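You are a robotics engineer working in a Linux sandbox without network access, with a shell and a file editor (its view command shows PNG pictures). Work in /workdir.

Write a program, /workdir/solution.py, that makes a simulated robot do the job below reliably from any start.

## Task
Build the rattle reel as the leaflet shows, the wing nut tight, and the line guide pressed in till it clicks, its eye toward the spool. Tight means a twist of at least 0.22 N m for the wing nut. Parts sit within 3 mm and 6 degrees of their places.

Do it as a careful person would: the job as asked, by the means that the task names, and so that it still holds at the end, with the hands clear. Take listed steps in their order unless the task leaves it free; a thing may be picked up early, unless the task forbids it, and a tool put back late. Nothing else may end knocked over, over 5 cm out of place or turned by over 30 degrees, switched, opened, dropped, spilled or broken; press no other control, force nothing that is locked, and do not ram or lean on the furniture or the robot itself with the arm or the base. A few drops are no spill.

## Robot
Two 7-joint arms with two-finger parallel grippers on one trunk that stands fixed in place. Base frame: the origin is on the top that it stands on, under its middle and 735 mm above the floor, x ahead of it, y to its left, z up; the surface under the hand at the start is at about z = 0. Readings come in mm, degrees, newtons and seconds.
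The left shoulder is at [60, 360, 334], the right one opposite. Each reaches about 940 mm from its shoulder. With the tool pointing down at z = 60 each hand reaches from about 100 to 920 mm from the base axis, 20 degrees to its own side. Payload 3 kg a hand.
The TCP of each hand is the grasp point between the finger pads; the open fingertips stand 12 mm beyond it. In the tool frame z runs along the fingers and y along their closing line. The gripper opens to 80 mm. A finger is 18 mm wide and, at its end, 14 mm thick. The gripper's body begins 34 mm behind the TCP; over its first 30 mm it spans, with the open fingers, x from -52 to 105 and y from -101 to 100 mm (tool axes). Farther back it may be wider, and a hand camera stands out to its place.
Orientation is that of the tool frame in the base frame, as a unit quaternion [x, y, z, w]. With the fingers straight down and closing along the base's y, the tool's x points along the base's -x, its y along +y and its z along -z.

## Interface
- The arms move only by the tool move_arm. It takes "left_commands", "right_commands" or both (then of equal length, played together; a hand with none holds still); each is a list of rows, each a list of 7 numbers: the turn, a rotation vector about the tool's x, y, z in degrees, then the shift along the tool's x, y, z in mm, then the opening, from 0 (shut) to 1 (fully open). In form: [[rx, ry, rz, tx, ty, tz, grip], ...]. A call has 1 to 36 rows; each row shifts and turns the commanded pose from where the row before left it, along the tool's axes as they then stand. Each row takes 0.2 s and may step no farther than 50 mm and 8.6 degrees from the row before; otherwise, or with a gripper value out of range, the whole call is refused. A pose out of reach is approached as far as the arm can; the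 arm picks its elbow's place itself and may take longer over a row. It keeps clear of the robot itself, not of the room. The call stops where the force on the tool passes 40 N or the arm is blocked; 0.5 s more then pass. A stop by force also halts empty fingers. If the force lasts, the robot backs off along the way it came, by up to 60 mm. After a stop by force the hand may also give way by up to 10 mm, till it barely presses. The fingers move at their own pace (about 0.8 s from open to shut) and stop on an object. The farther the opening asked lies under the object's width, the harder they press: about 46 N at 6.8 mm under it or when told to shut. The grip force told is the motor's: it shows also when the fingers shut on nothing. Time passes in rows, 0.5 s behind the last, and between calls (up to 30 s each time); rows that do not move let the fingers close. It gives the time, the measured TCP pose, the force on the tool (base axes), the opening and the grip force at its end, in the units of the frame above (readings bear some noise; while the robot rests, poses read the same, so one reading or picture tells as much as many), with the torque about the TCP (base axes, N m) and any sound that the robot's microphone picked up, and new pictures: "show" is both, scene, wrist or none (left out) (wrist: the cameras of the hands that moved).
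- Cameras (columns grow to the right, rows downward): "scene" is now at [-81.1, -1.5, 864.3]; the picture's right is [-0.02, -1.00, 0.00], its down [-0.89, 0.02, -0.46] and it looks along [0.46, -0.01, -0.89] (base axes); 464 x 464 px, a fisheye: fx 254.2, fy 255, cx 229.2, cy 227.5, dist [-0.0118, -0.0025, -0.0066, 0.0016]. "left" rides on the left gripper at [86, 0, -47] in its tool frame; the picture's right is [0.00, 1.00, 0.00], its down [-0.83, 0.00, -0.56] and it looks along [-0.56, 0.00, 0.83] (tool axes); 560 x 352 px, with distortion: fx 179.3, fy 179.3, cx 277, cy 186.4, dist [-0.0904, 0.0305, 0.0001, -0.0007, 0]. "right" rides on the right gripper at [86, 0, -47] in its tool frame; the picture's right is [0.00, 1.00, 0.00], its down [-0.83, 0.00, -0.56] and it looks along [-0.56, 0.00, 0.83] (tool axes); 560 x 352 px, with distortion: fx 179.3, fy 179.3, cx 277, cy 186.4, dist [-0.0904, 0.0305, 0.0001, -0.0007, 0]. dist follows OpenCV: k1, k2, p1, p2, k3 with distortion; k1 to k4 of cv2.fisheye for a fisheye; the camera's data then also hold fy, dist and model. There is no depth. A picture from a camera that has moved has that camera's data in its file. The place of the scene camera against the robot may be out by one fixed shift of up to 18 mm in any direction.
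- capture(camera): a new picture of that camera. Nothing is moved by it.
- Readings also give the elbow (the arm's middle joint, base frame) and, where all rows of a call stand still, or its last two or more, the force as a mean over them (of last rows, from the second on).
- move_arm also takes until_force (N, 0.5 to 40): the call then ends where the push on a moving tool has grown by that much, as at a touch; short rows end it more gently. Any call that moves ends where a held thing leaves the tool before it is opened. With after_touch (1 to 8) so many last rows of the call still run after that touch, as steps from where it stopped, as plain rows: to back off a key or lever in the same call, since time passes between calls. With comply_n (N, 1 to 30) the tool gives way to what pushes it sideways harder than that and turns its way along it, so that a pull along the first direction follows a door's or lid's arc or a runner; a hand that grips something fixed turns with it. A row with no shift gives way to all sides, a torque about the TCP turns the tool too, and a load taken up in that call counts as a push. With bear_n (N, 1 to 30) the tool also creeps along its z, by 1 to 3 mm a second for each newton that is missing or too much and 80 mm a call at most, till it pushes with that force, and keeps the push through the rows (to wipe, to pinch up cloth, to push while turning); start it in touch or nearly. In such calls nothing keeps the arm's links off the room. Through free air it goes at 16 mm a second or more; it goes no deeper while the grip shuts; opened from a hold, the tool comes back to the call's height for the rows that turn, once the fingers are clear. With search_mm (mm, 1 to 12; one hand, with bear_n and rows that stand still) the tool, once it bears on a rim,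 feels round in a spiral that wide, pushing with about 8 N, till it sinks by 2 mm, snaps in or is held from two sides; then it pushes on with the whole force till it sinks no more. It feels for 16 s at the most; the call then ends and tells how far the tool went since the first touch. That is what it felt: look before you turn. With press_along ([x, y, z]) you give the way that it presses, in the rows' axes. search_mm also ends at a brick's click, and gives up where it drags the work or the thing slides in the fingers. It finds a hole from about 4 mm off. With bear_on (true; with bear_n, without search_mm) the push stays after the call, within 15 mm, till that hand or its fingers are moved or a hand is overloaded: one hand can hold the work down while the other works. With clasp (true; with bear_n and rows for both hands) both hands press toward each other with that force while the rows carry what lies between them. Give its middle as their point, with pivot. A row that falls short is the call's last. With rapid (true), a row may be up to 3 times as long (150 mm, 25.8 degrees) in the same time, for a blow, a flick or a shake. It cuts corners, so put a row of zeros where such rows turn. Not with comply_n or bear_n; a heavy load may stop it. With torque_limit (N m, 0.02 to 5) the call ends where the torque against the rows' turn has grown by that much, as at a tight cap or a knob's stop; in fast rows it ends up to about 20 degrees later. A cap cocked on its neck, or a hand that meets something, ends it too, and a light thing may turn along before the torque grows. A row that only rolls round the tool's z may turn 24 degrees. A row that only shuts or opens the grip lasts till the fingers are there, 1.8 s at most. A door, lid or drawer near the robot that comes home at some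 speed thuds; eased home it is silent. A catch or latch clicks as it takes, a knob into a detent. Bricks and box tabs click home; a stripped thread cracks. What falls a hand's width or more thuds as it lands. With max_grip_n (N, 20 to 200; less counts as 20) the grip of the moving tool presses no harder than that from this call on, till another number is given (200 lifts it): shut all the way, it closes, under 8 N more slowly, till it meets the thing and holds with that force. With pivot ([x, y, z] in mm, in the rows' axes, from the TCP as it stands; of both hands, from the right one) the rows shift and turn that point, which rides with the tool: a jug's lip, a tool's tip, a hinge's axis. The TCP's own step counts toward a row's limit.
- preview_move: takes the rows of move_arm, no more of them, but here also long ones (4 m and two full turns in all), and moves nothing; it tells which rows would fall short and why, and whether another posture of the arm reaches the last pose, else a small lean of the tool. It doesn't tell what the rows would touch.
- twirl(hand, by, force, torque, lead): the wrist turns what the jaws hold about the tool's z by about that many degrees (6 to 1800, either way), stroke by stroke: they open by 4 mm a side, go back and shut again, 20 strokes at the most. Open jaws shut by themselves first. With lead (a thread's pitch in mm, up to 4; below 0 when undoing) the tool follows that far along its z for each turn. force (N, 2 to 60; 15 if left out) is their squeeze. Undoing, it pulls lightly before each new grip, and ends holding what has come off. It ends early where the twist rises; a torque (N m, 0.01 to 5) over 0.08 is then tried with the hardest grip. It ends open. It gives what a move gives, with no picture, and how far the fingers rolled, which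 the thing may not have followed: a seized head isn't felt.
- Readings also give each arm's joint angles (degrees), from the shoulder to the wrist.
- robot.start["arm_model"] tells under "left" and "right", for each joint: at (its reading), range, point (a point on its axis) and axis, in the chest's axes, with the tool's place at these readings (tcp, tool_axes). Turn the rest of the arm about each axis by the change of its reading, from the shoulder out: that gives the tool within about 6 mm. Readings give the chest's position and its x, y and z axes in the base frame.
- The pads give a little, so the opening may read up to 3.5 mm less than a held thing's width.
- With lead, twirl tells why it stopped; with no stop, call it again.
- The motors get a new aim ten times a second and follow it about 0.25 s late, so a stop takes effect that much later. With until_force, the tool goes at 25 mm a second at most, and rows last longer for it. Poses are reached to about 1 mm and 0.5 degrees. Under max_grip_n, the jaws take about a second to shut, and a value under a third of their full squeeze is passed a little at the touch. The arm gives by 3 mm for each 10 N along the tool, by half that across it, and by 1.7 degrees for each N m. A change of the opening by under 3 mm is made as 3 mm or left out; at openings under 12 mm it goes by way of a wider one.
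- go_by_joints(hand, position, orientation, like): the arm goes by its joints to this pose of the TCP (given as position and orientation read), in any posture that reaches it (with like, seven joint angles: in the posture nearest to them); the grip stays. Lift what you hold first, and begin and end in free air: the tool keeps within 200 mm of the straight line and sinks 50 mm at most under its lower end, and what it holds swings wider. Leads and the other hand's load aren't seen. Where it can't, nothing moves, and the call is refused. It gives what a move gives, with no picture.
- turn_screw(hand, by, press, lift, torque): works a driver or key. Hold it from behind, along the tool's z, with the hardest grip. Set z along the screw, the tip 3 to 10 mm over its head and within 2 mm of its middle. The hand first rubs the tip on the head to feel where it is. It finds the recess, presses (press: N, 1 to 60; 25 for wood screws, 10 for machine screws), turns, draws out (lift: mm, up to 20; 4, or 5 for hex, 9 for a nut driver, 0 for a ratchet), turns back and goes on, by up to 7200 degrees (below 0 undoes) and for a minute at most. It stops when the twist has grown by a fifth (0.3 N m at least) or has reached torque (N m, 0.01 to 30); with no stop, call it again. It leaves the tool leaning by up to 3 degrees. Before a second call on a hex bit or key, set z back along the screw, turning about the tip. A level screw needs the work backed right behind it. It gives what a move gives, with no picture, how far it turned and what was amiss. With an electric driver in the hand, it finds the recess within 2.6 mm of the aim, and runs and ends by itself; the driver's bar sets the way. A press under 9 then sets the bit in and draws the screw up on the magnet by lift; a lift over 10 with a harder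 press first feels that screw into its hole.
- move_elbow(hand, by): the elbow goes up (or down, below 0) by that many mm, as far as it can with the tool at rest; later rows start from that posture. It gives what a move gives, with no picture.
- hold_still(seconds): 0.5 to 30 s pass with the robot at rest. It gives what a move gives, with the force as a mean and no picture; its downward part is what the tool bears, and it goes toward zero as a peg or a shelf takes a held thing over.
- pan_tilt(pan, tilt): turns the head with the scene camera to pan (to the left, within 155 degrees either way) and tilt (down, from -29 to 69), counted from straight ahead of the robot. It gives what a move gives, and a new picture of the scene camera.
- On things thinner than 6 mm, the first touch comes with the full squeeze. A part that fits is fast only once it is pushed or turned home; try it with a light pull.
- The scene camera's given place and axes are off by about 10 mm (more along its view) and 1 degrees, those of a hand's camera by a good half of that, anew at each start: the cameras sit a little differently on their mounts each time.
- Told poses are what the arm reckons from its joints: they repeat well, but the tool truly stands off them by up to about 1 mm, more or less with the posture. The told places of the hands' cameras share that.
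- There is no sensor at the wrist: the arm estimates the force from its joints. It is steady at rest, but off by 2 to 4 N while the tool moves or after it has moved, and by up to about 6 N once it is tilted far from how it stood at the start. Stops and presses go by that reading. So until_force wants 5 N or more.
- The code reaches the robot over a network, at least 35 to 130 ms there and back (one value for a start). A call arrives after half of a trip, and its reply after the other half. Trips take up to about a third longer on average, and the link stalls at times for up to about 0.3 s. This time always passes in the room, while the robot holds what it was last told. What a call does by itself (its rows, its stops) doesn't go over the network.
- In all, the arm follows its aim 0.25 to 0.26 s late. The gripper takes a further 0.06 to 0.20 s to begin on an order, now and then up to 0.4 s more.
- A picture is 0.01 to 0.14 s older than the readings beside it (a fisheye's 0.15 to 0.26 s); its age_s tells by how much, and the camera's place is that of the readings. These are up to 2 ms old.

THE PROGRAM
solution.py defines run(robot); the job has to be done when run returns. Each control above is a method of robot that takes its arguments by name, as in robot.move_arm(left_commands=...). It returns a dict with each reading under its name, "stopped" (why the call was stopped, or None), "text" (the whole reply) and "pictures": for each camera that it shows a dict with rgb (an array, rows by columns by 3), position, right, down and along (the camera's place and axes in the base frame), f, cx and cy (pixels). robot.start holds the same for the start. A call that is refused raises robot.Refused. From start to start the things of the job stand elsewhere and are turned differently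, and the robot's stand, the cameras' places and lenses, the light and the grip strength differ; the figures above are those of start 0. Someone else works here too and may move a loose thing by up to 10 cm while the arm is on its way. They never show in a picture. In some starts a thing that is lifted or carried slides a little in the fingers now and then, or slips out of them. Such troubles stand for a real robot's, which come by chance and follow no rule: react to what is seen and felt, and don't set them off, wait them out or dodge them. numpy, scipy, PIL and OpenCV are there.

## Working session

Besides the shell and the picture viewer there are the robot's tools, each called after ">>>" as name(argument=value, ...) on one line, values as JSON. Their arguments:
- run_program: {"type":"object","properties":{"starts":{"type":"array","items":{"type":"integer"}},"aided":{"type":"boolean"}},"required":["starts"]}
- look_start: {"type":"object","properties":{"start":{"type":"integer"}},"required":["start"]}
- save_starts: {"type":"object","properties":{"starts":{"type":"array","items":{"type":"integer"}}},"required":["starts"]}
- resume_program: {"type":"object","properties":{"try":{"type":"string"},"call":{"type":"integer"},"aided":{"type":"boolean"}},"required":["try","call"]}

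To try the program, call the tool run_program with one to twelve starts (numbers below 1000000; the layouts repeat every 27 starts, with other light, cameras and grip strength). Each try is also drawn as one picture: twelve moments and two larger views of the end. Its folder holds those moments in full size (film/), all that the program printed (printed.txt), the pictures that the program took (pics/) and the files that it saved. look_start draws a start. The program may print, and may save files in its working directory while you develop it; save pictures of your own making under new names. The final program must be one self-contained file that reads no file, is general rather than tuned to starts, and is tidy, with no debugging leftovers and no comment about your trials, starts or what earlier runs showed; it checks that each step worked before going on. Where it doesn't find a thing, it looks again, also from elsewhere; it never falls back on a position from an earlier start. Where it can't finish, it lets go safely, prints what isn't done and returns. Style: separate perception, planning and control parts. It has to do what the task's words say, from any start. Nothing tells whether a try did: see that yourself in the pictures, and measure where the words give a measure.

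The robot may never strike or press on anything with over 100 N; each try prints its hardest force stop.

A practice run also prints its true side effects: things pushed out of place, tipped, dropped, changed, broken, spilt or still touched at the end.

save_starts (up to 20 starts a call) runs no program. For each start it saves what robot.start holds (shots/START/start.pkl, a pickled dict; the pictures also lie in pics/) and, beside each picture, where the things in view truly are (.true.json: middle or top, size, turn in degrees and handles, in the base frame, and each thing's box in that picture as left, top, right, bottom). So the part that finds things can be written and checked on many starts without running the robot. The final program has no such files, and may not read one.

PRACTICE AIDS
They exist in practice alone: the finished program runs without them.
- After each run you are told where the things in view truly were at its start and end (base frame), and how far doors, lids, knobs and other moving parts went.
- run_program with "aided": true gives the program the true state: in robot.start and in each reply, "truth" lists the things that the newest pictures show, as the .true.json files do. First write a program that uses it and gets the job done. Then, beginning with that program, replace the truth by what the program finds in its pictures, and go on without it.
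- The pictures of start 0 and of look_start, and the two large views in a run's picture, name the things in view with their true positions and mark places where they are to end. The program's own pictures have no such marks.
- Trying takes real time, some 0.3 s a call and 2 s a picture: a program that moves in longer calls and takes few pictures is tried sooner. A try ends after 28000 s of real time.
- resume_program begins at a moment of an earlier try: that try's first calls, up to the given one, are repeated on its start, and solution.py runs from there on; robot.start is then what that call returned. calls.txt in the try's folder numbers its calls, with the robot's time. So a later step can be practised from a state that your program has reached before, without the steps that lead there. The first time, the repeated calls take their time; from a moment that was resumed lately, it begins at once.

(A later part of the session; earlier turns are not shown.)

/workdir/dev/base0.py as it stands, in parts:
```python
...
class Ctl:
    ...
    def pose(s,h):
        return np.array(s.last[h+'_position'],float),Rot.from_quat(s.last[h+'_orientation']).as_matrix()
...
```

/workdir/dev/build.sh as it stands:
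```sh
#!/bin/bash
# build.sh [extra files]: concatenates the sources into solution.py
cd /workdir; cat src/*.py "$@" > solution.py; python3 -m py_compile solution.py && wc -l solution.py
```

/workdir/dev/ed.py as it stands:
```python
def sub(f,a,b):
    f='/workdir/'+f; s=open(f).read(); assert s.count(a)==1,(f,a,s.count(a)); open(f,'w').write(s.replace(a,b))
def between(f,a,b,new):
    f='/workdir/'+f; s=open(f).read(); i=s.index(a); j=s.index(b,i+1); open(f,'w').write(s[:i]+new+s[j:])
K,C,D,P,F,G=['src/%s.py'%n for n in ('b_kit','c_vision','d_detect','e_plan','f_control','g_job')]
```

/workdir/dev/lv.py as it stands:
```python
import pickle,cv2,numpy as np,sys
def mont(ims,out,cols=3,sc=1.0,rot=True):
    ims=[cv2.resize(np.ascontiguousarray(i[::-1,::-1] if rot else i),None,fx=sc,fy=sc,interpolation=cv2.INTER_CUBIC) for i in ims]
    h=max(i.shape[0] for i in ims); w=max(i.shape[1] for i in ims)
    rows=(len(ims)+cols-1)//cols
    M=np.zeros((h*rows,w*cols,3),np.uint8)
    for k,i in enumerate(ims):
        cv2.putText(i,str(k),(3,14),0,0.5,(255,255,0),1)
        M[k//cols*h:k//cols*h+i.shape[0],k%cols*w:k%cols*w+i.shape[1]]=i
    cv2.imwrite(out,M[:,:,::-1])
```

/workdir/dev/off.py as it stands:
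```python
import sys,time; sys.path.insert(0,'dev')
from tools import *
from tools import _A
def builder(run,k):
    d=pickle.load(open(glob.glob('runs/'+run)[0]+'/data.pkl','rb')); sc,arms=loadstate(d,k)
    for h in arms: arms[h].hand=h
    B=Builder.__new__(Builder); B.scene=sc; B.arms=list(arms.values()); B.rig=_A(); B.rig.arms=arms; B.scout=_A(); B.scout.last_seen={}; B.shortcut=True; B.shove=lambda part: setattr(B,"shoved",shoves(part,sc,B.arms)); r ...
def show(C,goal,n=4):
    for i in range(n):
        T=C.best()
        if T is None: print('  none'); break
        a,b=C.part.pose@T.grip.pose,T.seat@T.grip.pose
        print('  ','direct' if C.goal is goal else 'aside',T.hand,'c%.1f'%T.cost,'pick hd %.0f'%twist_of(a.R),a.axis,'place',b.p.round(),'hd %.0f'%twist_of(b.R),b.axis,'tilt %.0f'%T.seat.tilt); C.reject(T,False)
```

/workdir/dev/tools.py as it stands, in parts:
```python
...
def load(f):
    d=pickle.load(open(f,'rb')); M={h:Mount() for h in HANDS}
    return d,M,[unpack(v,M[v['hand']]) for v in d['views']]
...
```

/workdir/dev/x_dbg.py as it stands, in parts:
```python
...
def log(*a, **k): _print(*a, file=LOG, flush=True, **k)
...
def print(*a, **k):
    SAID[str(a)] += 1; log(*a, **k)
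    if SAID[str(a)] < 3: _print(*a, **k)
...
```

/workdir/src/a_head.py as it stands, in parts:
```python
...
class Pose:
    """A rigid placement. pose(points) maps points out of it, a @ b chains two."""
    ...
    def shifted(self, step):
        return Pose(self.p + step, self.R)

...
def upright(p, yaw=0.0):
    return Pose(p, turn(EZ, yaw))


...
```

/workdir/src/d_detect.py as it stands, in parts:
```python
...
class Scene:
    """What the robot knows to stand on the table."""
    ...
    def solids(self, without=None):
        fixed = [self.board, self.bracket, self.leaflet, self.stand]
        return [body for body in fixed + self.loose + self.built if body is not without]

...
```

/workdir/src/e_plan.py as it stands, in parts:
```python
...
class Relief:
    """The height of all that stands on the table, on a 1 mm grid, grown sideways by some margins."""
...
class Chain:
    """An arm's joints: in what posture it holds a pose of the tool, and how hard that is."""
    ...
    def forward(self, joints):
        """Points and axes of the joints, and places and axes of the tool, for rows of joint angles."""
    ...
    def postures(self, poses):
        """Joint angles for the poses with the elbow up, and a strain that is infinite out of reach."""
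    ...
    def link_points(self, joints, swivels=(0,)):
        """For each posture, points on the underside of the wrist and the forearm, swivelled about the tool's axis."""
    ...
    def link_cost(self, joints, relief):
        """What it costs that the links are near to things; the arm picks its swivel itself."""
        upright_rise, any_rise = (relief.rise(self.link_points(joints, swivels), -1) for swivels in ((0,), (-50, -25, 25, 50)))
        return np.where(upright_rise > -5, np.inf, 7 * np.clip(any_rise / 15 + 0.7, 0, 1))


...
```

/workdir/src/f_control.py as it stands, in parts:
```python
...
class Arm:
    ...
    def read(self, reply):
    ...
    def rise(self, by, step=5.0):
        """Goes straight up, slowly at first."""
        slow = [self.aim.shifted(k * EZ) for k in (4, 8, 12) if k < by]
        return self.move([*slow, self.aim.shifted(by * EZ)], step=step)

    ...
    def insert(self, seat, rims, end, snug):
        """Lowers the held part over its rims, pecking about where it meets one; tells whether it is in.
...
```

```bash
cd /workdir && grep -v "^  ODD.*\['hardest" runs/049_start112/log.txt | cut -c1-200 | sed -n '/^8 place_part rung call 707/,/^10 place_part rung call 826/p'; cat runs/049_start112/printed.txt | tail -5; cat src/b_kit.py
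```

```text
8 place_part rung call 707 t 1574 short 17
 take l c0.7 lean 10 hd -60>-15 fall 0 agr 0.31 moved [ 0.7 -1.2  0. ] w 8.8/10
 DROP rung 7 [ 266. -225.  116.] [(array([ 487., -235.,   17.]), 90), (array([ 159., -253.,    5.]), 90)]
 seen False 0.27 n96 [ 0.  -0.2  0.4] true None
 seen False 0.33 n96 [0.  0.1 0.1] true None
 seen False 0.11 n96 [ 0.2 -0.2  0.5] true None
 seen False 0.32 n96 [ 0.2 -0.3 -0.4] true None
 search rung 4 [(np.float64(0.77), array([ 161., -254.,    6.]), 90)]
Trying again: the rung didn't stay in its place.
8 place_part rung call 733 t 1615 short 17
 take l c0.5 lean -9 hd 166>-150 fall 0 agr 0.36 moved [-0.6 -0.4  0. ] w 8.9/10
 held 0.79 end 3.0 d [-7.9  0.   4. ] [ 0.  -6.9  0. ] off [ 1.2 -0.3 -1.1] yaw 74.8
 seen True 0.53 n96 [-0.4  0.1  1.1] true (array([10.2,  6.9,  8.3]), 1.0, 0)
9 place_part rung call 750 t 1666 short 17
 search rung 1 [(np.float64(0.37), array([ 492., -239.,   18.]), 83)]
Trying again: the rung isn't where it was.
9 place_part rung call 756 t 1694 short 17
 search rung 1 []
 take ASIDE tilt 89>90 r c13.6 lean 0 hd 44>-150 fall 1 agr 0.48 moved [-0.4 -0.1  0. ] w 8.5/10
 DROP rung 23 [169.  24.  51.] [(array([171.,  37.,  17.]), 90), (array([ 278., -218.,   81.]), 0)]
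Trying again: the rung slipped out of the fingers.
9 place_part rung call 770 t 1738 short 17
 search rung 3 [(np.float64(1.05), array([171.,  38.,  18.]), 87)]
 search rung 3 [(np.float64(1.11), array([171.,  38.,  18.]), 90)]
 search rung 1 []
 take ASIDE tilt 90>180 r c7.3 lean 30 hd -152>30 fall 0 agr 0.46 moved [1.  1.1 0. ] w 8.6/10
  touch holding [0.  0.3 2.2] F [-2.1 -0.7  0.9]
 search rung 1 []
9 place_part rung call 803 t 1859 short 17
 search rung 1 []
 take r c1.9 lean -43 hd 15>-45 fall 0 agr 0.47 moved [ 0.3 -0.1  0. ] w 8.7/10
 held 0.82 end 3.0 d [-0.  -0.1  0.3] [ 0.1 -0.7  0.1] off [-0.1  0.3  0.1] yaw 74.0
 seen True 0.98 n96 [0.1 0.5 0.5] true (array([-0.5,  1.3,  0.1]), 97.0, 0)
10 place_part rung call 820 t 1888 short 17
Trying again: no rung lies where a hand can take it.
10 place_part rung call 826 t 1896 short 21
Trying again: the rung didn't stay in its place.
Trying again: the rung isn't where it was.
 DROP rung 23 [169.  24.  51.] [(array([171.,  37.,  17.]), 90), (array([ 278., -218.,   81.]), 0)]
Trying again: no rung lies where a hand can take it.
FAIL at 10 call 964 le     raise Stuck(f"the work doesn't get on to the {step.name}") <run_path>.Stuck: the work doesn't get on to the rung 


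# ======================================================================================
# The kit and the robot: shapes in their own frames (a part's origin is the middle of its foot)
# ======================================================================================

BOARD_TOP = 12.0
BOARD_HALF = (280.0, 140.0)
BRACKET_ON_BOARD = Pose([0, -45, BOARD_TOP])
LEAFLET_BEHIND_BOARD = Pose([10, 168, 0])
BRACKET_TOP = 19.0
AXLE_AT, AXLE_TOP = (22.5, 0.0), 116.0
NUT_SEAT = 103.0
THREAD, PITCH = 7.7, 1.25  # how far the wing nut is screwed down to its seat, and how far by one turn
GUIDE_HOLE_AT = (-57.5, 0.0)
DISC_RADIUS, DISC_TOP = 52.0, 12.0
RUNG_HOLES = [38.1 * toward(60 * k)[:2] for k in range(6)]
BELL_PINS = [22.0 * toward(30 + 120 * k)[:2] for k in range(3)]
PIN_TOP = 41.0

# Where the board holds the parts that have a holder.
HOLDERS = {
    "bushing": [(0, 80, 12)],
    "washer": [(60, 80, 20)],
    "rung": [(x, y, 16) for x in (150, 200, 250) for y in (35, 90)],
    "guide": [(250, -95, 18)],
}


def board_shape():
    shape = Shape().block((-BOARD_HALF[0], -BOARD_HALF[1], 0), (*BOARD_HALF, BOARD_TOP))
    for y in (35, 90):
        shape.block((130, y - 13, 12), (270, y + 13, 30))
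    for x, y, _ in HOLDERS["rung"]:
        shape.ring(5.3, 30, (x, y), dark=True)
    shape.block((237, -108, 12), (263, -82, 27))
    for end, side in itertools.product((-1, 1), repeat=2):
        shape.block((end * 53.5, -45 + side * 38.5, 12), (end * 83.5, -45 + side * 48.5, 20))
    for end in (-1, 1):
        shape.block((end * 83.5, -70, 12), (end * 93.5, -20, 20))
    for x in (150, 200, 250):
        shape.solid_cylinder(1.6, 12, 22, (x, -35))
    shape.solid_cylinder(3.5, 12, 22, (-60, 80)).solid_cylinder(3.5, 12, 34, (0, 80))
    return shape.solid_cylinder(3.5, 12, 26, (60, 80)).solid_cylinder(8, 12, 20, (60, 80))


def bracket_shape():
    shape = Shape().block((-82.3, -37.4, 0), (82.3, 37.4, BRACKET_TOP))
    return shape.cylinder(4, BRACKET_TOP, AXLE_TOP - 0.7, AXLE_AT).ring(4, BRACKET_TOP, GUIDE_HOLE_AT, dark=True)


def spool_shape(hub_radius, height, pins=(), rungs=()):
    shape = Shape().cylinder(DISC_RADIUS, 0, DISC_TOP).cylinder(hub_radius, DISC_TOP, height)
    shape.ring(6.5, height, dark=True)
    for at in RUNG_HOLES:
        if any(np.linalg.norm(at - rung) < 5 for rung in rungs):
            shape.cylinder(4.95, DISC_TOP, 54.8, at, foot=False)
        else:
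            shape.ring(5.1, DISC_TOP - (0.7 if pins else 0.0), at, dark=True)
    for at in pins:
        shape.wall(1.5, DISC_TOP, 1.5, PIN_TOP - 1, at).solid_cylinder(1.5, DISC_TOP, PIN_TOP, at)
    return shape


def bell_shape():
    shape = Shape().ring(8.5, 0.5).ring(4.0, 17.4).ring(2.3, 17.9, dark=True)
    profile = [(8.5, 0.5), (7.25, 5.0), (6.8, 12.0), (5.7, 15.5), (4.1, 17.3)]
    for (r0, z0), (r1, z1) in zip(profile, profile[1:]):
        shape.wall(r0, z0, r1, z1).solid_cylinder(r1, 0, z1)
    return shape.solid_cylinder(8.5, 0, 0.8).solid_cylinder(7.8, 0, 2.5)


def nut_shape():
    shape = Shape().cylinder(8.9, 0, 10.3).ring(4.0, 10.3, dark=True).ring(4.0, 0, dark=True)
    for side in (-1, 1):
        wing = Pose([side * 13.9, 0, 14.1], turn(EX, 90))
        shape.ring(6.45, -1.9, frame=wing).ring(6.45, 1.9, frame=wing).solid_cylinder(6.45, -1.9, 1.9, frame=wing)
    return shape


def guide_shape():
    shape = Shape().ring(6.3, 9).wall(6.3, 9, 6.3, 42).solid_cylinder(6.3, 9, 43).solid_cylinder(4, 0, 9)
    eye = Pose([0, 0, 52], turn(EY, 90))
    for x in (-3.15, 3.15):
        shape.ring(9, x, frame=eye).ring(4.5, x, frame=eye)
    return shape.solid_cylinder(9, -3.15, 3.15, frame=eye)


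def leaflet_shape():
    """The sheet leans back from its foot, which is the origin."""
    sheet = Pose(R=turn(EX, 63))
    shape = Shape().line(*sheet([(-210, 0, 0), (-210, 297, 0), (210, 297, 0), (210, 0, 0), (-210, 0, 0)]))
    for y in range(0, 297, 27):
        shape.solid_box((-210, y, -6), (210, y + 27, 0), sheet)
    return shape


def stand_shape():
    """The feet of the head's mast and of the arms."""
    shape = Shape().solid_cylinder(48, 0, 140).solid_box((-105, -28, 85), (78, 28, 115))
    for y in (-360, 360):
        shape.solid_cylinder(75, 0, 140, (60, y))
        shape.solid_box((-95, y - 100, 0), (95, y + 100, 25)).solid_box((-95, y - 75, 0), (60, y + 75, 140))
    return shape


BOARD = board_shape()
LABEL = Shape().solid_box((-265, -134.5, 0), (-155, -118.5, BOARD_TOP + 1))
LEAFLET = leaflet_shape()
STAND = stand_shape()
MASTS = Shape().solid_cylinder(35, 0, 900).solid_cylinder(75, 0, 400, (60, 360)).solid_cylinder(75, 0, 400, (60, -360))
BRACKET = bracket_shape()
SHAPES = {
    "spacer": Shape().cylinder(12, 0, 12).ring(4.2, 12, dark=True).ring(4.2, 0, dark=True),
    "bushing": Shape().cylinder(6.2, 0.7, 68.3).ring(4.3, 68.3, dark=True),
    "red half": spool_shape(11, 44, BELL_PINS),
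    "bell": bell_shape(),
    "rung": Shape().cylinder(4.95, 1.2, 50.8),
    "cream half": spool_shape(13, 24),
    "washer": Shape().cylinder(12.9, 0, 3).ring(4.4, 3),
    "wing nut": nut_shape(),
    "guide": guide_shape(),
}

# How a part is turned when it has come to rest other than on its foot.
LYING = {"spacer": turn(EX, 90), "bushing": turn(EX, 90), "bell": turn(EX, 97), "rung": turn(EX, 90),
         "wing nut": turn(EX, 123), "guide": turn(EY, 90)}
# These are told by their edges: a rung has the table's colour, and the bushing nearly the bracket's.
RODS = ("rung", "bushing")
# The turn about its axis after which a part looks the same; round parts aren't listed.
PERIODS = {"red half": 120, "cream half": 60, "wing nut": 180, "guide": 180}

# Colours against the board's, as logarithms of red / green, blue / green and green: the usual one,
# how it changes from shade to light, and how much it varies. Glossy things take on the colours round them.
COLOURS = {
    "board": [((0.0, 0.0, -0.05), (0.0, 0.0, 0.3), 1.0)],
    "table": [((0.29, -0.42, 0.3), (-0.03, 0.09, 0.25), 1.0)],
    "spacer": [((0.16, -0.16, 0.6), (0.0, 0.02, 0.2), 1.0)],
    "bushing": [((0.52, -0.45, -0.8), (-0.09, 0.15, 0.1), 1.0), ((0.52, -0.55, -0.15), (-0.09, 0.1, 0.35), 1.5)],
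    "red half": [((0.95, -0.2, -0.5), (-0.3, 0.04, 0.4), 1.0)],
    "bell": [((0.39, -0.92, -0.12), (-0.07, 0.22, 0.3), 1.0)],
    "bell by the red half": [((0.75, -0.88, -0.62), (-0.24, 0.06, 0.4), 2.5)],
    "rung": [((0.29, -0.41, 0.42), (-0.03, 0.05, 0.2), 1.0)],
    "cream half": [((0.18, -0.22, 0.55), (-0.01, 0.03, 0.2), 1.0)],
    "washer": [((0.15, -0.09, -0.77), (0.0, 0.0, 0.12), 1.0)],
    "wing nut": [((0.16, -0.14, 0.1), (0.0, 0.02, 0.35), 1.0), ((0.26, -0.29, -0.14), (-0.02, 0.03, 0.15), 0.8)],
    "guide": [((-0.4, -0.52, -0.07), (0.1, 0.08, 0.15), 1.0)],
}

CAMERA_IN_TOOL = Pose([85.7, 0.0, -47.6], turn(EY, -34.2) @ turn(EZ, 90))
FINGERTIP = 12.3
FULL_OPENING = 80.0


@functools.lru_cache(maxsize=64)
def gripper_shape(opening):
    shape = Shape().solid_box((-23, -102, -60), (23, 102, -33))
    for side in (-1, 1):
        y = side * opening / 2
        shape.solid_box((-9, y, -6.5), (9, y + side * 14.5, FINGERTIP))
        shape.solid_box((-10.5, y + side * 8, -14), (10.5, y + side * 21, -6.5))
        shape.solid_box((-10.5, y + side * 12, -34), (10.5, y + side * 26.5, -14))
    return shape


def finger_marks(opening):
    """The borders between the black pads and the white fingers."""
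    shape = Shape()
    for side in (-1, 1):
        y = side * (opening / 2 + 9.0)
        out = y + side * 5.3
        shape.line((-7, y, -6.5), (9, y, -6.5), (9, y, 9.3), (9, out, 9.3), (9, out, -6.5))
    return shape
```

```bash
cd /workdir && cat > /tmp/sl.py <<'EOF'
import glob,re,numpy as np
n=0
for f in sorted(glob.glob('runs/0[34]*/log.txt')):
    if f<'runs/033': continue
    L=[l for l in open(f) if not l.startswith('  ODD')]; cur=''
    for i,l in enumerate(L):
        if re.match(r'\d+ ',l): cur=' '.join(l.split()[2:4])
        m=re.match(r' held ([\d.]+) end ([\d.-]+) d \[(.*?)\] \[(.*?)\]',l)
        if m:
            n+=1; d=np.array(m[3].split(),float); r=np.array(m[4].split(),float)
            if np.linalg.norm(d)>2.2 or abs(r[1])>4 or float(m[1])<0.55:
                nxt=[x.strip()[:95] for x in L[i+1:i+22]]; k=next((j for j,x in enumerate(nxt) if re.match(r'\d+ ',x)),len(nxt)); nxt=nxt[:k]
                print(f[5:17],cur,m[1],d,r,'touches',sum('touch' in x for x in nxt),[x[-42:] for x in nxt if 'seen' in x or 'Try' in x][:1])
print(n)
EOF
python3 /tmp/sl.py; grep -h "Trying" runs/04[3-8]*/log.txt | sort | uniq -c
```

```text
037_start2/l bell call 0.48 [-0.1  0.1  0.9] [ 0.  -0.2  0. ] touches 0 ['0.] true (array([0. , 0.5, 0.4]), 38.0, 0)']
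037_start2/l bell call 0.45 [ 0.2 -0.2  0.5] [-0.1 -0.   0. ] touches 0 ['true (array([-1.6, -0.4,  0.6]), 113.0, 0)']
037_start2/l rung call 0.76 [ 0.5 -0.1  0.2] [ 0.3  5.2 -0.1] touches 0 ['rue (array([-1.5, -0.7,  0.2]), -104.0, 0)']
037_start2/l washer call 0.53 [-0.2  0.  -0.4] [-0.   1.6  0. ] touches 0 ['true (array([-1.5, -0.3, -0. ]), -45.0, 0)']
037_start23/ bell call 0.53 [0. 0. 0.] [ 0.  -0.1  0. ] touches 0 ['rue (array([-0.4,  0.3,  0.6]), -101.0, 0)']
037_start7/l bell call 0.42 [0.  0.1 0.1] [ 0.   0.3 -0. ] touches 0 ['true (array([-1.1,  0.6,  0.4]), -26.0, 0)']
037_start7/l rung call 0.77 [ 1.7  0.2 -2.6] [-0.3  1.4  0.1] touches 2 ['rue (array([-1.6, -0.6, -0.1]), -135.0, 0)']
037_start7/l guide call 0.48 [ 0.4 -0.1 -0.5] [-1.1  0.3  1.2] touches 0 ['true (array([-0.8,  0.4, -1. ]), -45.0, 0)']
037_start8/l bell call 0.47 [0.1 0.  0.5] [ 0.  -0.2  0. ] touches 0 [' true (array([ 0.2, -0.3,  0.4]), 61.0, 0)']
041_start23/ wing nut 0.47 [-0.2 -0.2 -0. ] [-0.2  0.6 -0.4] touches 3 ['true (array([ 0.7,  0.7, -0.7]), -91.0, 0)']
041_start23/ guide call 0.55 [ 2.3 -0.2 -6. ] [ 0.3 -9.8 -0.6] touches 18 []
046_start147 rung call 0.61 [ 0.4 -0.1 -0.3] [ 0.3  5.6 -0.1] touches 0 ['rue (array([-0.7,  0.4,  0.2]), -164.0, 0)']
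046_start156 bell call 0.66 [ 2.3 -0.  -1.9] [-0. -1.  0.] touches 0 ['true (array([ 0.2, -0.9,  0.3]), -99.0, 0)']
048_start139 red half 0.57 [1.6 0.  0.8] [-10.9  19.7  -8.2] touches 0 ['true (array([ 0.2,  1.4, -0.6]), -43.0, 0)']
049_start112 rung call 0.79 [-7.9  0.   4. ] [ 0.  -6.9  0. ] touches 0 ['] true (array([10.2,  6.9,  8.3]), 1.0, 0)']
204
      1 Trying again: a rung doesn't stand upright.
     14 Trying again: no bushing is seen where a hand can take it.
     10 Trying again: no wing nut is seen where a hand can take it.
      1 Trying again: the arm didn't get there with the bell.
      1 Trying again: the bell isn't where it was.
      1 Trying again: the bell slipped out of the fingers.
      3 Trying again: the bushing isn't where it was.
      4 Trying again: the bushing slipped out of the fingers.
      2 Trying again: the cream half slipped out of the fingers.
      4 Trying again: the fingers missed the bushing.
      1 Trying again: the fingers missed the red half.
      2 Trying again: the fingers missed the rung.
      1 Trying again: the fingers missed the wing nut.
      2 Trying again: the guide slipped out of the fingers.
      1 Trying again: the red half has slid too far in the fingers.
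     12 Trying again: the rung isn't where it was.
      1 Trying again: the rung lies a little off.
     12 Trying again: the rung slipped out of the fingers.
      2 Trying again: the spacer slipped out of the fingers.
      2 Trying again: the washer isn't where it was.
      2 Trying again: the washer slipped out of the fingers.
      1 Trying again: the wing nut isn't where it was.
```

```bash
cd /workdir && cat src/c_vision.py; sed -n 1,30p src/a_head.py; grep -n "^class\|^def \|    def " src/a_head.py
```

```text
# ======================================================================================
# Perception: cameras and edge fitting
# ======================================================================================

class Mount:
    """How a camera truly sits on its mount, against its told place (in the camera's axes)."""

    def __init__(self):
        self.error = Pose()
        self.board_colour = np.zeros(3)


class View:
    """One picture with the place that it was taken from."""

    def __init__(self, picture, mount, tool=None, opening=80.0):
        self.rgb = np.ascontiguousarray(picture["rgb"][:, :, :3])
        self.image = cv2.GaussianBlur(self.rgb.astype(np.float32), (0, 0), 0.6)
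        self.focal = np.array([picture["f"], picture.get("fy", picture["f"])], float)
        self.centre = np.array([picture["cx"], picture["cy"]], float)
        self.dist = np.r_[picture.get("dist", []), np.zeros(5)][:5]
        self.fisheye = picture.get("model") == "fisheye"
        axes = np.array([picture["right"], picture["down"], picture["along"]], float).T
        self.told = Pose(picture["position"], Rotation.from_matrix(axes).as_matrix())
        self.mount, self.tool, self.opening = mount, None, opening
        if tool is not None:
            self.tool = Pose(tool.p, self.told.R @ CAMERA_IN_TOOL.R.T)
            self.told = self.tool @ CAMERA_IN_TOOL
        self.drift = np.zeros(3)
        self.fields = {}

    @property
    def pose(self):
        return (self.told @ self.mount.error).shifted(self.drift)

    @property
    def eye(self):
        return self.pose.p

    def gripper(self):
        return [] if self.tool is None else [Body(gripper_shape(self.opening), self.tool.shifted(self.drift))]

    def project(self, points):
        """Pixels of the points, and which of them fall inside the picture."""
        q = self.pose.local(points)
        k = self.dist
        if self.fisheye:
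            side = np.maximum(np.hypot(q[:, 0], q[:, 1]), 1e-9)
            a = np.arctan2(side, q[:, 2])
            scale = a * (1 + k[0] * a ** 2 + k[1] * a ** 4 + k[2] * a ** 6 + k[3] * a ** 8) / side
            flat, ahead = q[:, :2] * scale[:, None], a < 1.05
        else:
            x, y = (q[:, :2] / np.maximum(q[:, 2:], 1e-3)).T
            r2 = x * x + y * y
            scale = 1 + k[0] * r2 + k[1] * r2 ** 2 + k[4] * r2 ** 3
            flat = np.c_[x * scale + 2 * k[2] * x * y + k[3] * (r2 + 2 * x * x),
                         y * scale + k[2] * (r2 + 2 * y * y) + 2 * k[3] * x * y]
            ahead = (q[:, 2] > 5) & (r2 < 3.5)
        pixels = np.clip(flat * self.focal + self.centre, -1e4, 1e4)
        size = np.array(self.rgb.shape[1::-1])
        return pixels, ahead & (pixels > 4).all(1) & (pixels < size - 5).all(1)

    def rays(self, pixels):
        K = np.array([[self.focal[0], 0, self.centre[0]], [0, self.focal[1], self.centre[1]], [0, 0, 1]])
        pixels = np.array(pixels, float).reshape(-1, 1, 2)
        if self.fisheye:
            flat = cv2.fisheye.undistortPoints(pixels, K, self.dist[:4])
        else:
            flat = cv2.undistortPointsIter(pixels, K, self.dist, None, None, (3, 40, 1e-8))
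        return unit(np.c_[flat[:, 0], np.ones(len(flat))]) @ self.pose.R.T

    def on_level(self, pixels, z):
        rays = self.rays(pixels)
        return self.eye + rays * ((z - self.eye[2]) / np.minimum(rays[:, 2], -1e-3))[:, None]

    def colours(self, pixels, image=None):
        """The picture's colours at an array of pixels of any shape."""
        image = self.image if image is None else image
        flat = np.asarray(pixels, np.float32).reshape(-1, 2)
        padded = np.resize(flat, (-(-len(flat) // 1000) * 1000, 2)).reshape(-1, 1000, 2)
        if not len(flat):
            return np.zeros((*np.shape(pixels)[:-1], image[0, 0].size))
        values = cv2.remap(image, padded, None, cv2.INTER_CUBIC, borderMode=cv2.BORDER_REPLICATE)
        return values.reshape(len(padded) * 1000, -1)[:len(flat)].reshape(*np.shape(pixels)[:-1], -1)

    def tones(self):
        red, green, blue = np.log(self.image + 6).transpose(2, 0, 1)
        return np.dstack([red - green, blue - green, green])

    def likeness(self, name):
        """Per pixel, 0 to 1: how much more it has this thing's colour than the board's or the table's."""
        def fitness(kind):
            total = 0.0
            for usual, shading, width in COLOURS[kind]:
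                spread = np.diag([0.04 * width, 0.045 * width, 0.16]) ** 2 + np.outer(shading, shading)
                gap = self.tones - self.mount.board_colour - usual
                total += np.exp(-0.5 * (gap @ np.linalg.inv(spread) * gap).sum(2))
            return total

        if name not in self.fields:
            own = fitness(name)
            if name == "bell":
                own += fitness("bell by the red half") * cv2.dilate(self.likeness("red half"), np.ones((25, 25)))
            share = (own / (own + fitness("board") + fitness("table") + 0.003)).astype(np.float32)
            self.fields[name] = cv2.medianBlur(share, 5)
        return self.fields[name]

    def sees(self, points, others=(), grow=0.5):
        seen = self.project(points)[1]
        for other in [*others, *self.gripper()]:
            seen[seen] = ~other.hides(self.eye, points[seen], grow)
        return seen


def visible_edges(view, body, others=(), on_gripper=False):
    """Points of the body's edges in view, with their pixels, normals in the picture and darkness."""
    points, tangents, dark = body.shape.edges(body.pose.local(view.eye))
    points, tangents = body.pose(points), tangents @ body.pose.R.T
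    lifted = points + 1.2 * unit(view.eye - points)
    seen = ~body.hides(view.eye, lifted, -0.3)
    seen &= view.project(points)[1] if on_gripper else view.sees(lifted, [b for b in others if b is not body], 0.8)
    points, tangents, dark = points[seen], tangents[seen], dark[seen]
    pixels = view.project(points)[0]
    along = unit(view.project(points + 0.1 * tangents)[0] - pixels)
    return points, pixels, np.c_[-along[:, 1], along[:, 0]], dark


def edge_strength(view, pixels, normals, dark, reach):
    """Contrast across each edge point at offsets along its normal: (offsets, strengths)."""
    offsets = np.arange(-reach - 1.0, reach + 1.01, 0.5)
    along = np.c_[normals[:, 1], -normals[:, 0]]
    across = pixels[:, None] + offsets[:, None] * normals[:, None]
    profile = sum(view.colours(across + side * along[:, None]) for side in (-0.8, 0.0, 0.8)) / 3
    slope = profile[:, 2:] - profile[:, :-2]
    strength = np.linalg.norm(slope, axis=2)
    return offsets[1:-1], np.where(dark[:, None] * slope.sum(2) < 0, 0.0, strength)


def match_edges(view, pixels, normals, dark, reach):
    """For each edge point: how far off along its normal the picture's edge lies, and a weight."""
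    offsets, strength = edge_strength(view, pixels, normals, dark, reach)
    before, here, after = strength[:, :-2], strength[:, 1:-1], strength[:, 2:]
    nearness = np.exp(-0.5 * (offsets[1:-1] / (0.6 * reach)) ** 2)
    merit = np.where((here > before) & (here >= after), np.sqrt(here) * nearness, 0.0)
    rows, best = np.arange(len(pixels)), merit.argmax(1)
    a, b, c = before[rows, best], here[rows, best], after[rows, best]
    offset = offsets[1:-1][best] + 0.25 * (a - c) / np.minimum(a - 2 * b + c, -1e-6)
    found = merit[rows, best] > 0
    return np.where(found, offset, 0.0), found * np.clip((b - 3.0) / 12.0, 0, 1)


def fit(views, free, others=(), reaches=(4, 3, 2, 1.5, 1.5), mount=None, drift=0.0, focus=None):
    """Moves bodies till their edges lie on those of the pictures; gives the share that matched.

    free lists (body, sigmas) or (body, sigmas, frame): how far the body may shift along (mm) and
    turn about (degrees) the frame's axes. With mount, those are the same for the cameras' mounts,
    which the fingers then help to fix; drift is how far each view may stand off its told place.
    Edges near the focus count most.
    """
    mounts = list({id(v.mount): v.mount for v in views}.values()) if mount is not None else []
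    to_radians = np.array([1, 1, 1, *[np.pi / 180] * 3])
    sigmas = np.concatenate([np.array(f[1]) * to_radians for f in free] +
                            [np.array(mount) * to_radians for _ in mounts] + [np.full(3 * len(views), drift)])
    frames = [f[2] if len(f) > 2 else Pose(f[0].pose.p) for f in free]
    bodies = [f[0] for f in free]
    first_view = 6 * (len(free) + len(mounts))
    total = np.zeros(len(sigmas))
    share = 0.0
    for reach in reaches:
        rows, misses, weights = [], [], []
        for v, view in enumerate(views):
            items = list(enumerate(bodies))
            if mounts and view.tool is not None:
                items.append((None, Body(finger_marks(view.opening), view.tool.shifted(view.drift))))
            for b, body in items:
                points, pixels, normals, dark = visible_edges(view, body, [*bodies, *others], b is None)
                if not len(points):
                    continue
                miss, weight = match_edges(view, pixels, normals, dark, reach)
                if focus is not None:
                    weight = weight / (1 + (np.linalg.norm(points - focus, axis=1) / 70) ** 2)
                g = np.stack([((view.project(points + 0.05 * e)[0] - pixels) * normals).sum(1) / 0.05
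                              for e in np.eye(3)], 1)
                J = np.zeros((len(points), len(sigmas)))
                if b is not None:
                    J[:, 6 * b:6 * b + 6] = np.c_[g @ frames[b].R, np.cross(points - frames[b].p, g) @ frames[b].R]
                    J[:, first_view + 3 * v:first_view + 3 * v + 3] = -g
                if mounts:
                    m, cam = 6 * (len(free) + mounts.index(view.mount)), view.pose
                    J[:, m:m + 6] = -np.c_[g @ cam.R, np.cross(points - cam.p, g) @ cam.R]
                rows.append(J * sigmas)
                misses.append(miss)
                weights.append(weight)
        if not rows:
            return 0.0
        J, miss, weight = np.vstack(rows), np.concatenate(misses), np.concatenate(weights)
        step = np.zeros(len(sigmas))
        for scale in (0.7 * reach, 0.5 * reach, 0.35 * reach, 0.3 * reach):
            w = weight / (1 + ((miss - J @ step) / scale) ** 2) ** 2 / 0.7 ** 2
            step = np.linalg.solve(J.T @ (J * w[:, None]) + np.eye(len(step)), J.T @ (w * miss) - total)
        share = float(np.mean(weight * (np.abs(miss - J @ step) < 0.7)))
        total += step
        step = step * sigmas
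        for b, body in enumerate(bodies):
            shift, spin = frames[b].R @ step[6 * b:6 * b + 3], frames[b].R @ step[6 * b + 3:6 * b + 6]
            body.pose = body.pose.turned(Rotation.from_rotvec(spin).as_matrix(), frames[b].p).shifted(shift)
            frames[b] = frames[b].shifted(shift)
        for k, m in enumerate(mounts):
            d = step[6 * (len(free) + k):][:6]
            m.error = m.error @ Pose(d[:3], Rotation.from_rotvec(d[3:]).as_matrix())
        for v, view in enumerate(views):
            view.drift = view.drift + step[first_view + 3 * v:][:3]
    return share


def edge_field(view, blur):
    """Per pixel, the doubled direction of the edge there; its length nears 1 on a clear edge."""
    if blur not in view.fields:
        gx = cv2.Sobel(view.image, cv2.CV_32F, 1, 0, scale=0.25)
        gy = cv2.Sobel(view.image, cv2.CV_32F, 0, 1, scale=0.25)
        xx, yy, xy = (gx * gx).sum(2), (gy * gy).sum(2), (gx * gy).sum(2)
        field = np.dstack([xx - yy, 2 * xy]) / (xx + yy + 12.0 ** 2)[:, :, None]
        view.fields[blur] = cv2.GaussianBlur(field, (0, 0), blur)
    return view.fields[blur]


def apart_from(view, bodies):
    """A copy of the view in which a scan doesn't find the edges that these bodies explain."""
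    known = np.zeros(view.rgb.shape[:2], np.uint8)
    for body in bodies:
        points = body.pose(np.vstack([body.shape.creases, body.shape.edges(body.pose.local(view.eye))[0]]))
        pixels = view.project(points[view.sees(points + 1.2 * unit(view.eye - points), bodies, -0.3)])[0]
        known[tuple(np.rint(pixels).astype(int).T[::-1])] = 1
    rest = copy.copy(view)
    rest.fields = {**view.fields, 1.0: edge_field(view, 1.0) * (1 - cv2.dilate(known, np.ones((5, 5))))[:, :, None]}
    return rest


def scan(views, body, shifts, others=(), blur=1.0, most=250, on_gripper=False):
    """How well the body's edges agree with the pictures (-1 to 1) at each of the shifts."""
    score, count = np.zeros(len(shifts)), 0
    for view in views:
        points, _, normals, _ = visible_edges(view, body, others, on_gripper)
        keep = slice(None, None, len(points) // most + 1)
        points, (nx, ny) = points[keep], normals[keep].T
        if len(points):
            pixels = view.project((points + shifts[:, None]).reshape(-1, 3))[0]
            size = np.array(view.rgb.shape[1::-1])
            col, row = np.clip(np.rint(pixels), 0, size - 1).astype(int).T
            field = edge_field(view, blur)[row, col].reshape(len(shifts), -1, 2)
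            score += field[:, :, 0] @ (nx * nx - ny * ny) + field[:, :, 1] @ (2 * nx * ny)
            count += len(points)
    return score / max(count, 20)


def grid(reach, step, axes=(EX, EY)):
    ticks = np.arange(-round(reach / step), round(reach / step) + 1) * step
    return np.array(list(itertools.product(ticks, repeat=len(axes)))) @ np.array(axes)
"""Builds the rattle reel with two arms.

The file has five parts: the kit's shapes, perception, planning, control and the job itself.
Lengths are in mm, forces in N, angles in degrees; poses are in the robot's base frame.
"""
import copy
import functools
import itertools
from collections import Counter
from typing import NamedTuple

import cv2
import numpy as np
from scipy.ndimage import maximum_filter1d
from scipy.spatial.transform import Rotation

# ======================================================================================
# Geometry
# ======================================================================================

EX, EY, EZ = np.eye(3)
HANDS = ("left", "right")


def unit(v):
    v = np.asarray(v, float)
    return v / np.maximum(np.linalg.norm(v, axis=-1, keepdims=True), 1e-12)


def turn(axis, degrees):
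25:def unit(v):
30:def turn(axis, degrees):
34:def turn_between(a, b):
42:def angle_between(a, b):
46:def heading_of(v):
50:def toward(heading):
54:def wrap(angle, period=360.0):
58:class Pose:
61:    def __init__(self, p=(0, 0, 0), R=None):
65:    def __call__(self, points):
68:    def __matmul__(self, other):
71:    def local(self, points):
74:    def inverse(self):
77:    def shifted(self, step):
80:    def turned(self, R, about=None):
85:    def axis(self):
89:    def yaw(self):
93:    def tilt(self):
97:def upright(p, yaw=0.0):
101:def tool_down(heading, lean=0.0):
106:class Shape:
109:    def __init__(self):
113:    def ring(self, r, z, at=(0, 0), dark=False, frame=None):
117:    def wall(self, r0, z0, r1, z1, at=(0, 0)):
121:    def line(self, *corners):
126:    def solid_cylinder(self, r, z0, z1, at=(0, 0), frame=None):
130:    def solid_box(self, low, high, frame=None):
135:    def cylinder(self, r, z0, z1, at=(0, 0), foot=True):
140:    def block(self, low, high):
144:    def edges(self, eye):
169:    def spheres(self):
175:    def hides(self, eye, points, grow=0.0):
194:    def hulls(self):
202:    def corners(self):
206:    def creases(self):
213:    def middle(self):
217:    def radius(self):
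220:    def skin(self, step):
222:        def ticks(half):
235:    def distance(self, points):
247:class Body:
250:    def __init__(self, shape, pose, name=""):
253:    def at(self, pose):
257:    def middle(self):
261:    def lowest(self):
265:    def highest(self):
268:    def hides(self, eye, points, grow=0.0):
271:    def distance(self, points):
275:def resting(shape, place, R):
```

```bash
cd /workdir && cp solution.py /tmp/keep.py && cat > solution.py <<'EOF'
import pickle, numpy as np
from scipy.spatial.transform import Rotation
def run(robot):
    s = robot.start; out=[]
    r = robot.move_arm(left_commands=[[0,0,0,0,0,0,0]], show="both")
    R = Rotation.from_quat(r['left_orientation']).as_matrix()
    for k in range(7):
        print(r['left_position'], r['left_orientation'], r['left_joint angles'], r['left_elbow'], [l for l in r['text'].split('\n') if 'leant' in l])
        out.append({q: r[q] for q in r if q != 'pictures'})
        r = robot.move_arm(left_commands=[[0,0,0,*map(float, np.array([0,0,-4.])@R),0]], show="scene" if k==6 else "none")
    pickle.dump(out, open('out.pkl','wb'))
EOF
```

```text
(no output)
```

>>> resume_program(try="049_start112", call=294)

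```text
start 112: the program ran to its end; ended at 777 s after 8 calls; force stops 0; side effects: reel bushing is still touched; picture: runs/050_start112/film.png
truly, at the start (base frame, mm): spool bushing middle [377.0, -111.0, 47.0], turned -45.0 degrees; red spool half middle [168.0, -266.0, 29.0], turned -48.0 degrees; cream spool half middle [267.0, -8.0, 24.0], turned 48.0 degrees; reel bell middle [619.0, -227.0, 9.0], turned 103.0 degrees; reel bell middle [395.0, -190.0, 21.0], turned 75.0 degrees; reel bell middle [523.0, -182.0, 21.0], turned 110.0 degrees; spool rung middle [451.0, -249.0, 42.0], turned -45.0 degrees; spool rung middle [487.0, -284.0, 42.0], turned -45.0 degrees; spool rung middle [522.0, -320.0, 42.0], turned -45.0 degrees; spool rung middle [490.0, -210.0, 42.0], turned -45.0 degrees; spool rung middle [525.0, -245.0, 42.0], turned -45.0 degrees; spool rung middle [561.0, -281.0, 42.0], turned -45.0 degrees; drag washer middle [419.0, -153.0, 22.0], turned -45.0 degrees; wing nut middle [205.0, -109.0, 22.0], turned 167.0 degrees; line guide middle [430.0, -411.0, 49.0], turned -45.0 degrees; reel leaflet middle [496.0, 23.0, 133.0], turned -46.0 degrees
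truly, at the end (base frame, mm): spool bushing middle [106.0, -86.0, 92.0], turned -77.0 degrees; red spool half middle [168.0, -266.0, 29.0], turned -48.0 degrees; cream spool half middle [267.0, -8.0, 24.0], turned 48.0 degrees; reel parts board middle [320.0, -168.0, 18.0], turned -45.0 degrees; reel leaflet middle [496.0, 23.0, 133.0], turned -46.0 degrees
[111.0, -98.9, 149.8] [0.896, 0.001, -0.398, -0.199] [0.5, 73.8, 77.2, 118.2, -27.1, 79.7, -79.0] [368.1, 277.0, 405.0] []
[110.9, -98.8, 146.8] [0.896, 0.001, -0.398, -0.199] [0.6, 73.9, 76.8, 118.2, -27.3, 79.5, -79.2] [368.0, 276.2, 403.8] []
[111.1, -98.8, 142.3] [0.896, 0.001, -0.398, -0.199] [0.8, 74.1, 76.4, 118.1, -27.6, 79.2, -79.4] [367.7, 275.0, 401.9] []
[111.0, -99.1, 138.6] [0.896, 0.001, -0.398, -0.199] [1.0, 74.2, 76.0, 118.0, -27.8, 79.0, -79.6] [367.9, 275.0, 401.1] []
[111.3, -98.9, 134.9] [0.896, 0.001, -0.398, -0.199] [1.1, 74.4, 75.6, 118.0, -28.0, 78.8, -79.7] [368.0, 274.0, 399.0] []
[111.2, -98.8, 130.2] [0.896, 0.001, -0.398, -0.199] [1.3, 74.6, 75.1, 117.9, -28.3, 78.5, -80.0] [368.0, 273.1, 398.0] []
[111.0, -99.1, 127.2] [0.895, 0.001, -0.398, -0.199] [1.3, 75.6, 75.1, 117.7, -29.2, 78.7, -79.5] [369.1, 273.1, 391.9] []
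```

```bash
cd /workdir && dev/build.sh && cat dev/tools.py dev/ed.py | head -90; ls runs/050_start112; cat > dev/t.py <<'EOF'
from off import *
out=pickle.load(open('runs/050_start112/out.pkl','rb'))
st=pickle.load(open('shots/4/start.pkl','rb'))
ch=Chain(st,'left'); sc=Scene(upright([320,-168,0],-45))
print(sc.leaflet.middle, sc.leaflet.pose.p)
sc.leaflet.pose=sc.leaflet.pose.shifted(np.array([496,23,133])-sc.leaflet.middle)
rel=Relief(sc.solids())
for r in out:
    j=np.array([r['left_joint angles']])
    print(r['left_position'], rel.rise(ch.link_points(j)), ch.forward(j)[2])
p=Pose(out[0]['left_position'],Rotation.from_quat(out[0]['left_orientation']).as_matrix())
for z in (150,127,105,80):
    q=Pose([*p.p[:2],z],p.R); j,s=ch.postures([q]); print(z,j.round(),s,ch.link_cost(j,rel),rel.rise(ch.link_points(j),-1),rel.rise(ch.link_points(j,(-50,-25,25,50)),-1))
EOF
python3 -c "import sys,os;sys.path.insert(0,'dev');exec(open('dev/t.py').read())"
```

```text
2439 solution.py
import pickle,sys,glob,os
from lv import mont
exec(''.join(open(f).read() for f in sorted(glob.glob('/workdir/src/*.py'))))
np.set_printoptions(precision=2,suppress=True,linewidth=160)
def overlay(view,bodies,others=(),sc=4,pad=12,box=None,grip=False,draw=True):
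    E=[visible_edges(view,b,[*bodies,*others],grip)[1] for b in bodies]; A=np.vstack(E)
    if box is None:
        if not len(A): return np.zeros((20,20,3),np.uint8)
        lo=np.maximum(A.min(0)-pad,0).astype(int); hi=np.minimum(A.max(0)+pad,view.rgb.shape[1::-1]).astype(int)
    else: lo,hi=np.array(box[:2]),np.array(box[2:])
    if sc>20: sc=sc/max(hi-lo)
    im=cv2.resize(view.rgb[lo[1]:hi[1],lo[0]:hi[0]],None,fx=sc,fy=sc,interpolation=cv2.INTER_CUBIC)
    if draw:
      for e,col in zip(E,itertools.cycle([(0,255,0),(0,255,255),(255,0,255)])):
        for q in (e-lo+0.5)*sc-0.5: cv2.circle(im,(int(q[0]*16),int(q[1]*16)),10,col,-1,cv2.LINE_AA,4)
    return im
def old_views():
    M={h:Mount() for h in HANDS}
    for h,d in [('left',[2.69,-2.22,-3.37]),('right',[3.66,2.7,-1])]:
        M[h].error=Pose(np.array(d)@CAMERA_IN_TOOL.R,Rotation.from_rotvec([-.5,.28,-.28],degrees=True).as_matrix())
    out=[]
    for f in ['005','006']:
        out.append([View(v['pic'],M[v['h']],Pose(*v['pose']),v['w']) for v in pickle.load(open(f'/workdir/runs/{f}_start0/views.pkl','rb'))])
    return M,out[0],out[1]
def measure(views,make,dims,pose,sig,reaches=(5,4,3,2,2,1.5,1.5),others=(),dsig=2.0,drift=0.3,fixed=()):
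    """joint fit of dimensions and pose"""
    keys=[k for k in dims if k not in fixed]; dims=dict(dims); body=Body(make(**dims),pose); n=len(keys)
    S=np.r_[np.full(n,dsig),np.array(sig)*[1,1,1,.01745,.01745,.01745],np.full(3*len(views),drift)]; tot=np.zeros(len(S))
    for reach in reaches:
        JJ=[];MM=[];WW=[]
        for v,view in enumerate(views):
            eye=body.pose.local(view.eye); P0=body.pose(body.shape.edges(eye)[0])
            pts,px,nr,dk=visible_edges(view,body,others)
            if not len(pts): continue
            idx=np.array([np.abs(P0-p).sum(1).argmin() for p in pts])
            m,w=match_edges(view,px,nr,dk,reach)
            g=np.stack([((view.project(pts+0.05*e)[0]-px)*nr).sum(1)/0.05 for e in np.eye(3)],1)
            J=np.zeros((len(pts),len(S)))
            for i,k in enumerate(keys):
                for h in (1e-5,-1e-5):
                    P1=body.pose(make(**{**dims,k:dims[k]+h}).edges(eye)[0])
                    if len(P1)==len(P0): J[:,i]=((P1-P0)[idx]*g).sum(1)/h; break
            J[:,n:n+6]=np.c_[g,np.cross(pts-body.pose.p,g)]; J[:,n+6+3*v:n+9+3*v]=-g
            JJ.append(J*S);MM.append(m);WW.append(w)
        J,m,w0=np.vstack(JJ),np.concatenate(MM),np.concatenate(WW); st=np.zeros(len(S))
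        for sc in (.7*reach,.5*reach,.35*reach,.3*reach):
            w=w0/(1+((m-J@st)/sc)**2)**2/.49; H=J.T@(J*w[:,None])+np.eye(len(S)); st=np.linalg.solve(H,J.T@(w*m)-tot)
        tot+=st; d=st*S
        for i,k in enumerate(keys): dims[k]+=d[i]
        body=Body(make(**dims),body.pose.turned(Rotation.from_rotvec(d[n+3:n+6]).as_matrix()).shifted(d[n:n+3]))
        for v,view in enumerate(views): view.drift=view.drift+d[n+6+3*v:n+9+3*v]
    sd=np.sqrt(np.diag(np.linalg.inv(H)))*S
    print(' '.join('%s=%.2f(%.2f)'%(k,dims[k],sd[i]) for i,k in enumerate(keys)),'| p',body.pose.p,'yaw %.2f tilt %.2f'%(body.pose.yaw,body.pose.tilt),'share %.2f'%np.mean(w0*(np.abs(m-J@st)<.7)))
    return body
NAMES = {"spool spacer": "spacer", "spool bushing": "bushing", "red spool half": "red half", "cream spool half": "cream half", "reel bell": "bell", "spool rung": "rung", "drag washer": "washer", "wing nut": "wing nut", "line guide": "guide"}
def unpack(v,mount):
    tool=Pose(*v['tool']); cam=tool@CAMERA_IN_TOOL
    pic=dict(rgb=cv2.imdecode(v['jpg'],1),f=v['focal'][0],fy=v['focal'][1],cx=v['centre'][0],cy=v['centre'][1],dist=v['dist'],position=cam.p,right=cam.R[:,0],down=cam.R[:,1],along=cam.R[:,2])
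    w=View(pic,mount,tool,v['opening']); w.meta=v; return w
def load(f):
    d=pickle.load(open(f,'rb')); M={h:Mount() for h in HANDS}
    return d,M,[unpack(v,M[v['hand']]) for v in d['views']]
def show_mount(m): return 't',(CAMERA_IN_TOOL.R@m.error.p).round(2),'r',Rotation.from_matrix(m.error.R).as_rotvec(degrees=True).round(2)
def cal(s):
    d,M,V=load(f'/workdir/runs/010_start{s}/data.pkl'); c=pickle.load(open('/workdir/dev/cal.pkl','rb'))[s]
    for h in HANDS: M[h].error=Pose(*c[0][h])
    for v,dr in zip(V,c[1]): v.drift=dr
    sc=Scene(Pose(*c[2])); sc.bracket.pose=Pose(*c[3]); return d,sc,V
STARTS=[0,2,3,7,8,9,12,21,23,24]
def crop(v,c,r,size=260):
    px=v.project(np.array([c],float))[0][0]; rr=r*179/np.linalg.norm(v.eye-c)*1.1
    m=np.array([[size/2/rr,0,size/2-px[0]*size/2/rr],[0,size/2/rr,size/2-px[1]*size/2/rr]])
    return cv2.warpAffine(v.rgb,m,(size,size),flags=cv2.INTER_CUBIC),m
def cropover(v,body,r,size=260,others=(),c=None):
    im,m=crop(v,body.pose([0,0,body.shape.skin(50)[:,2].max()/2]) if c is None else c,r,size)
    for q in visible_edges(v,body,others)[1]@m[:,:2].T+m[:,2]: cv2.circle(im,(int(q[0]*16),int(q[1]*16)),12,(0,255,0),-1,cv2.LINE_AA,4)
    return im
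def true_bodies(d):
    out=[]
    for t in d['truth']:
        if t['name'] in NAMES:
            n=NAMES[t['name']]; b=Body(SHAPES[n],upright([*t['centre'][:2],t['centre'][2]-t['size'][2]/2],t['yaw']),n); b.t=t
            if t['tilt']<3: b.pose.p[2]=t['foot_top_z'][0]
            out.append(b)
    return out
def rundir(r): return glob.glob('/workdir/runs/%03d_start*'%int(r))[0]
def loadrun(r):
    d=pickle.load(open(rundir(r)+'/data.pkl','rb')); V=[]
    for v in d['views']:
        m=Mount(); m.error=Pose(*v['mount']); m.board_colour=v['board_colour']; w=unpack(v,m); w.drift=v['drift']; V.append(w)
calls.txt
film
film.png
out.pkl
pics
printed.txt
solution.py
[495.43  -6.72 130.95] [445.87 -56.28   0.  ]
[111.0, -98.9, 149.8] [[-67.85]
 [-67.85]
 [-67.85]
 [-67.85]] [[110.99 -99.08 149.92]]
[110.9, -98.8, 146.8] [[-65.91]
 [-65.91]
 [-65.91]
 [-65.91]] [[111.2  -98.62 146.27]]
[111.1, -98.8, 142.3] [[-63.45]
 [-63.45]
 [-63.45]
 [-63.45]] [[111.21 -99.15 142.37]]
[111.0, -99.1, 138.6] [[-61.58]
 [-61.58]
 [-61.58]
 [-61.58]] [[111.32 -99.26 138.78]]
[111.3, -98.9, 134.9] [[-59.05]
 [-59.05]
 [-59.05]
 [-59.05]] [[111.16 -98.71 135.02]]
[111.2, -98.8, 130.2] [[-56.25]
 [-56.25]
 [-56.25]
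 [-56.25]] [[111.34 -98.78 130.31]]
[111.0, -99.1, 127.2] [[-50.32]
 [-50.32]
 [-50.32]
 [-50.32]] [[111.06 -99.01 127.09]]
150 [[  70.   24.    0.  118.   34.   83. -128.]] [0.] [0.] [-117.78] [-117.78]
127 [[  70.   27.    0.  117.   34.   81. -129.]] [0.] [0.] [-94.78] [-94.78]
105 [[  70.   30.    0.  117.   34.   79. -130.]] [0.] [0.] [-72.78] [-72.78]
80 [[  71.   33.    0.  116.   35.   77. -132.]] [0.] [0.] [-47.78] [-47.78]
```

```bash
cd /workdir && grep -ln "move_elbow" dev/*.py; cat > solution.py <<'EOF'
import pickle, numpy as np
from scipy.spatial.transform import Rotation
def run(robot):
    s = robot.start; out=[]
    def tell(r):
        print(r['time'], r['left_position'], r['left_joint angles'], r['left_elbow'], [l[:150] for l in r['text'].split('\n') if not l.startswith(('left','right','time','chest','head'))])
    tell(s)
    r = robot.move_elbow(hand='left', by=200); tell(r)
    R = Rotation.from_quat(r['left_orientation']).as_matrix()
    for k in range(7):
        r = robot.move_arm(left_commands=[[0,0,0,*map(float, np.array([0,0,-9.])@R),0]]); tell(r)
EOF
```

```text
(no output)
```

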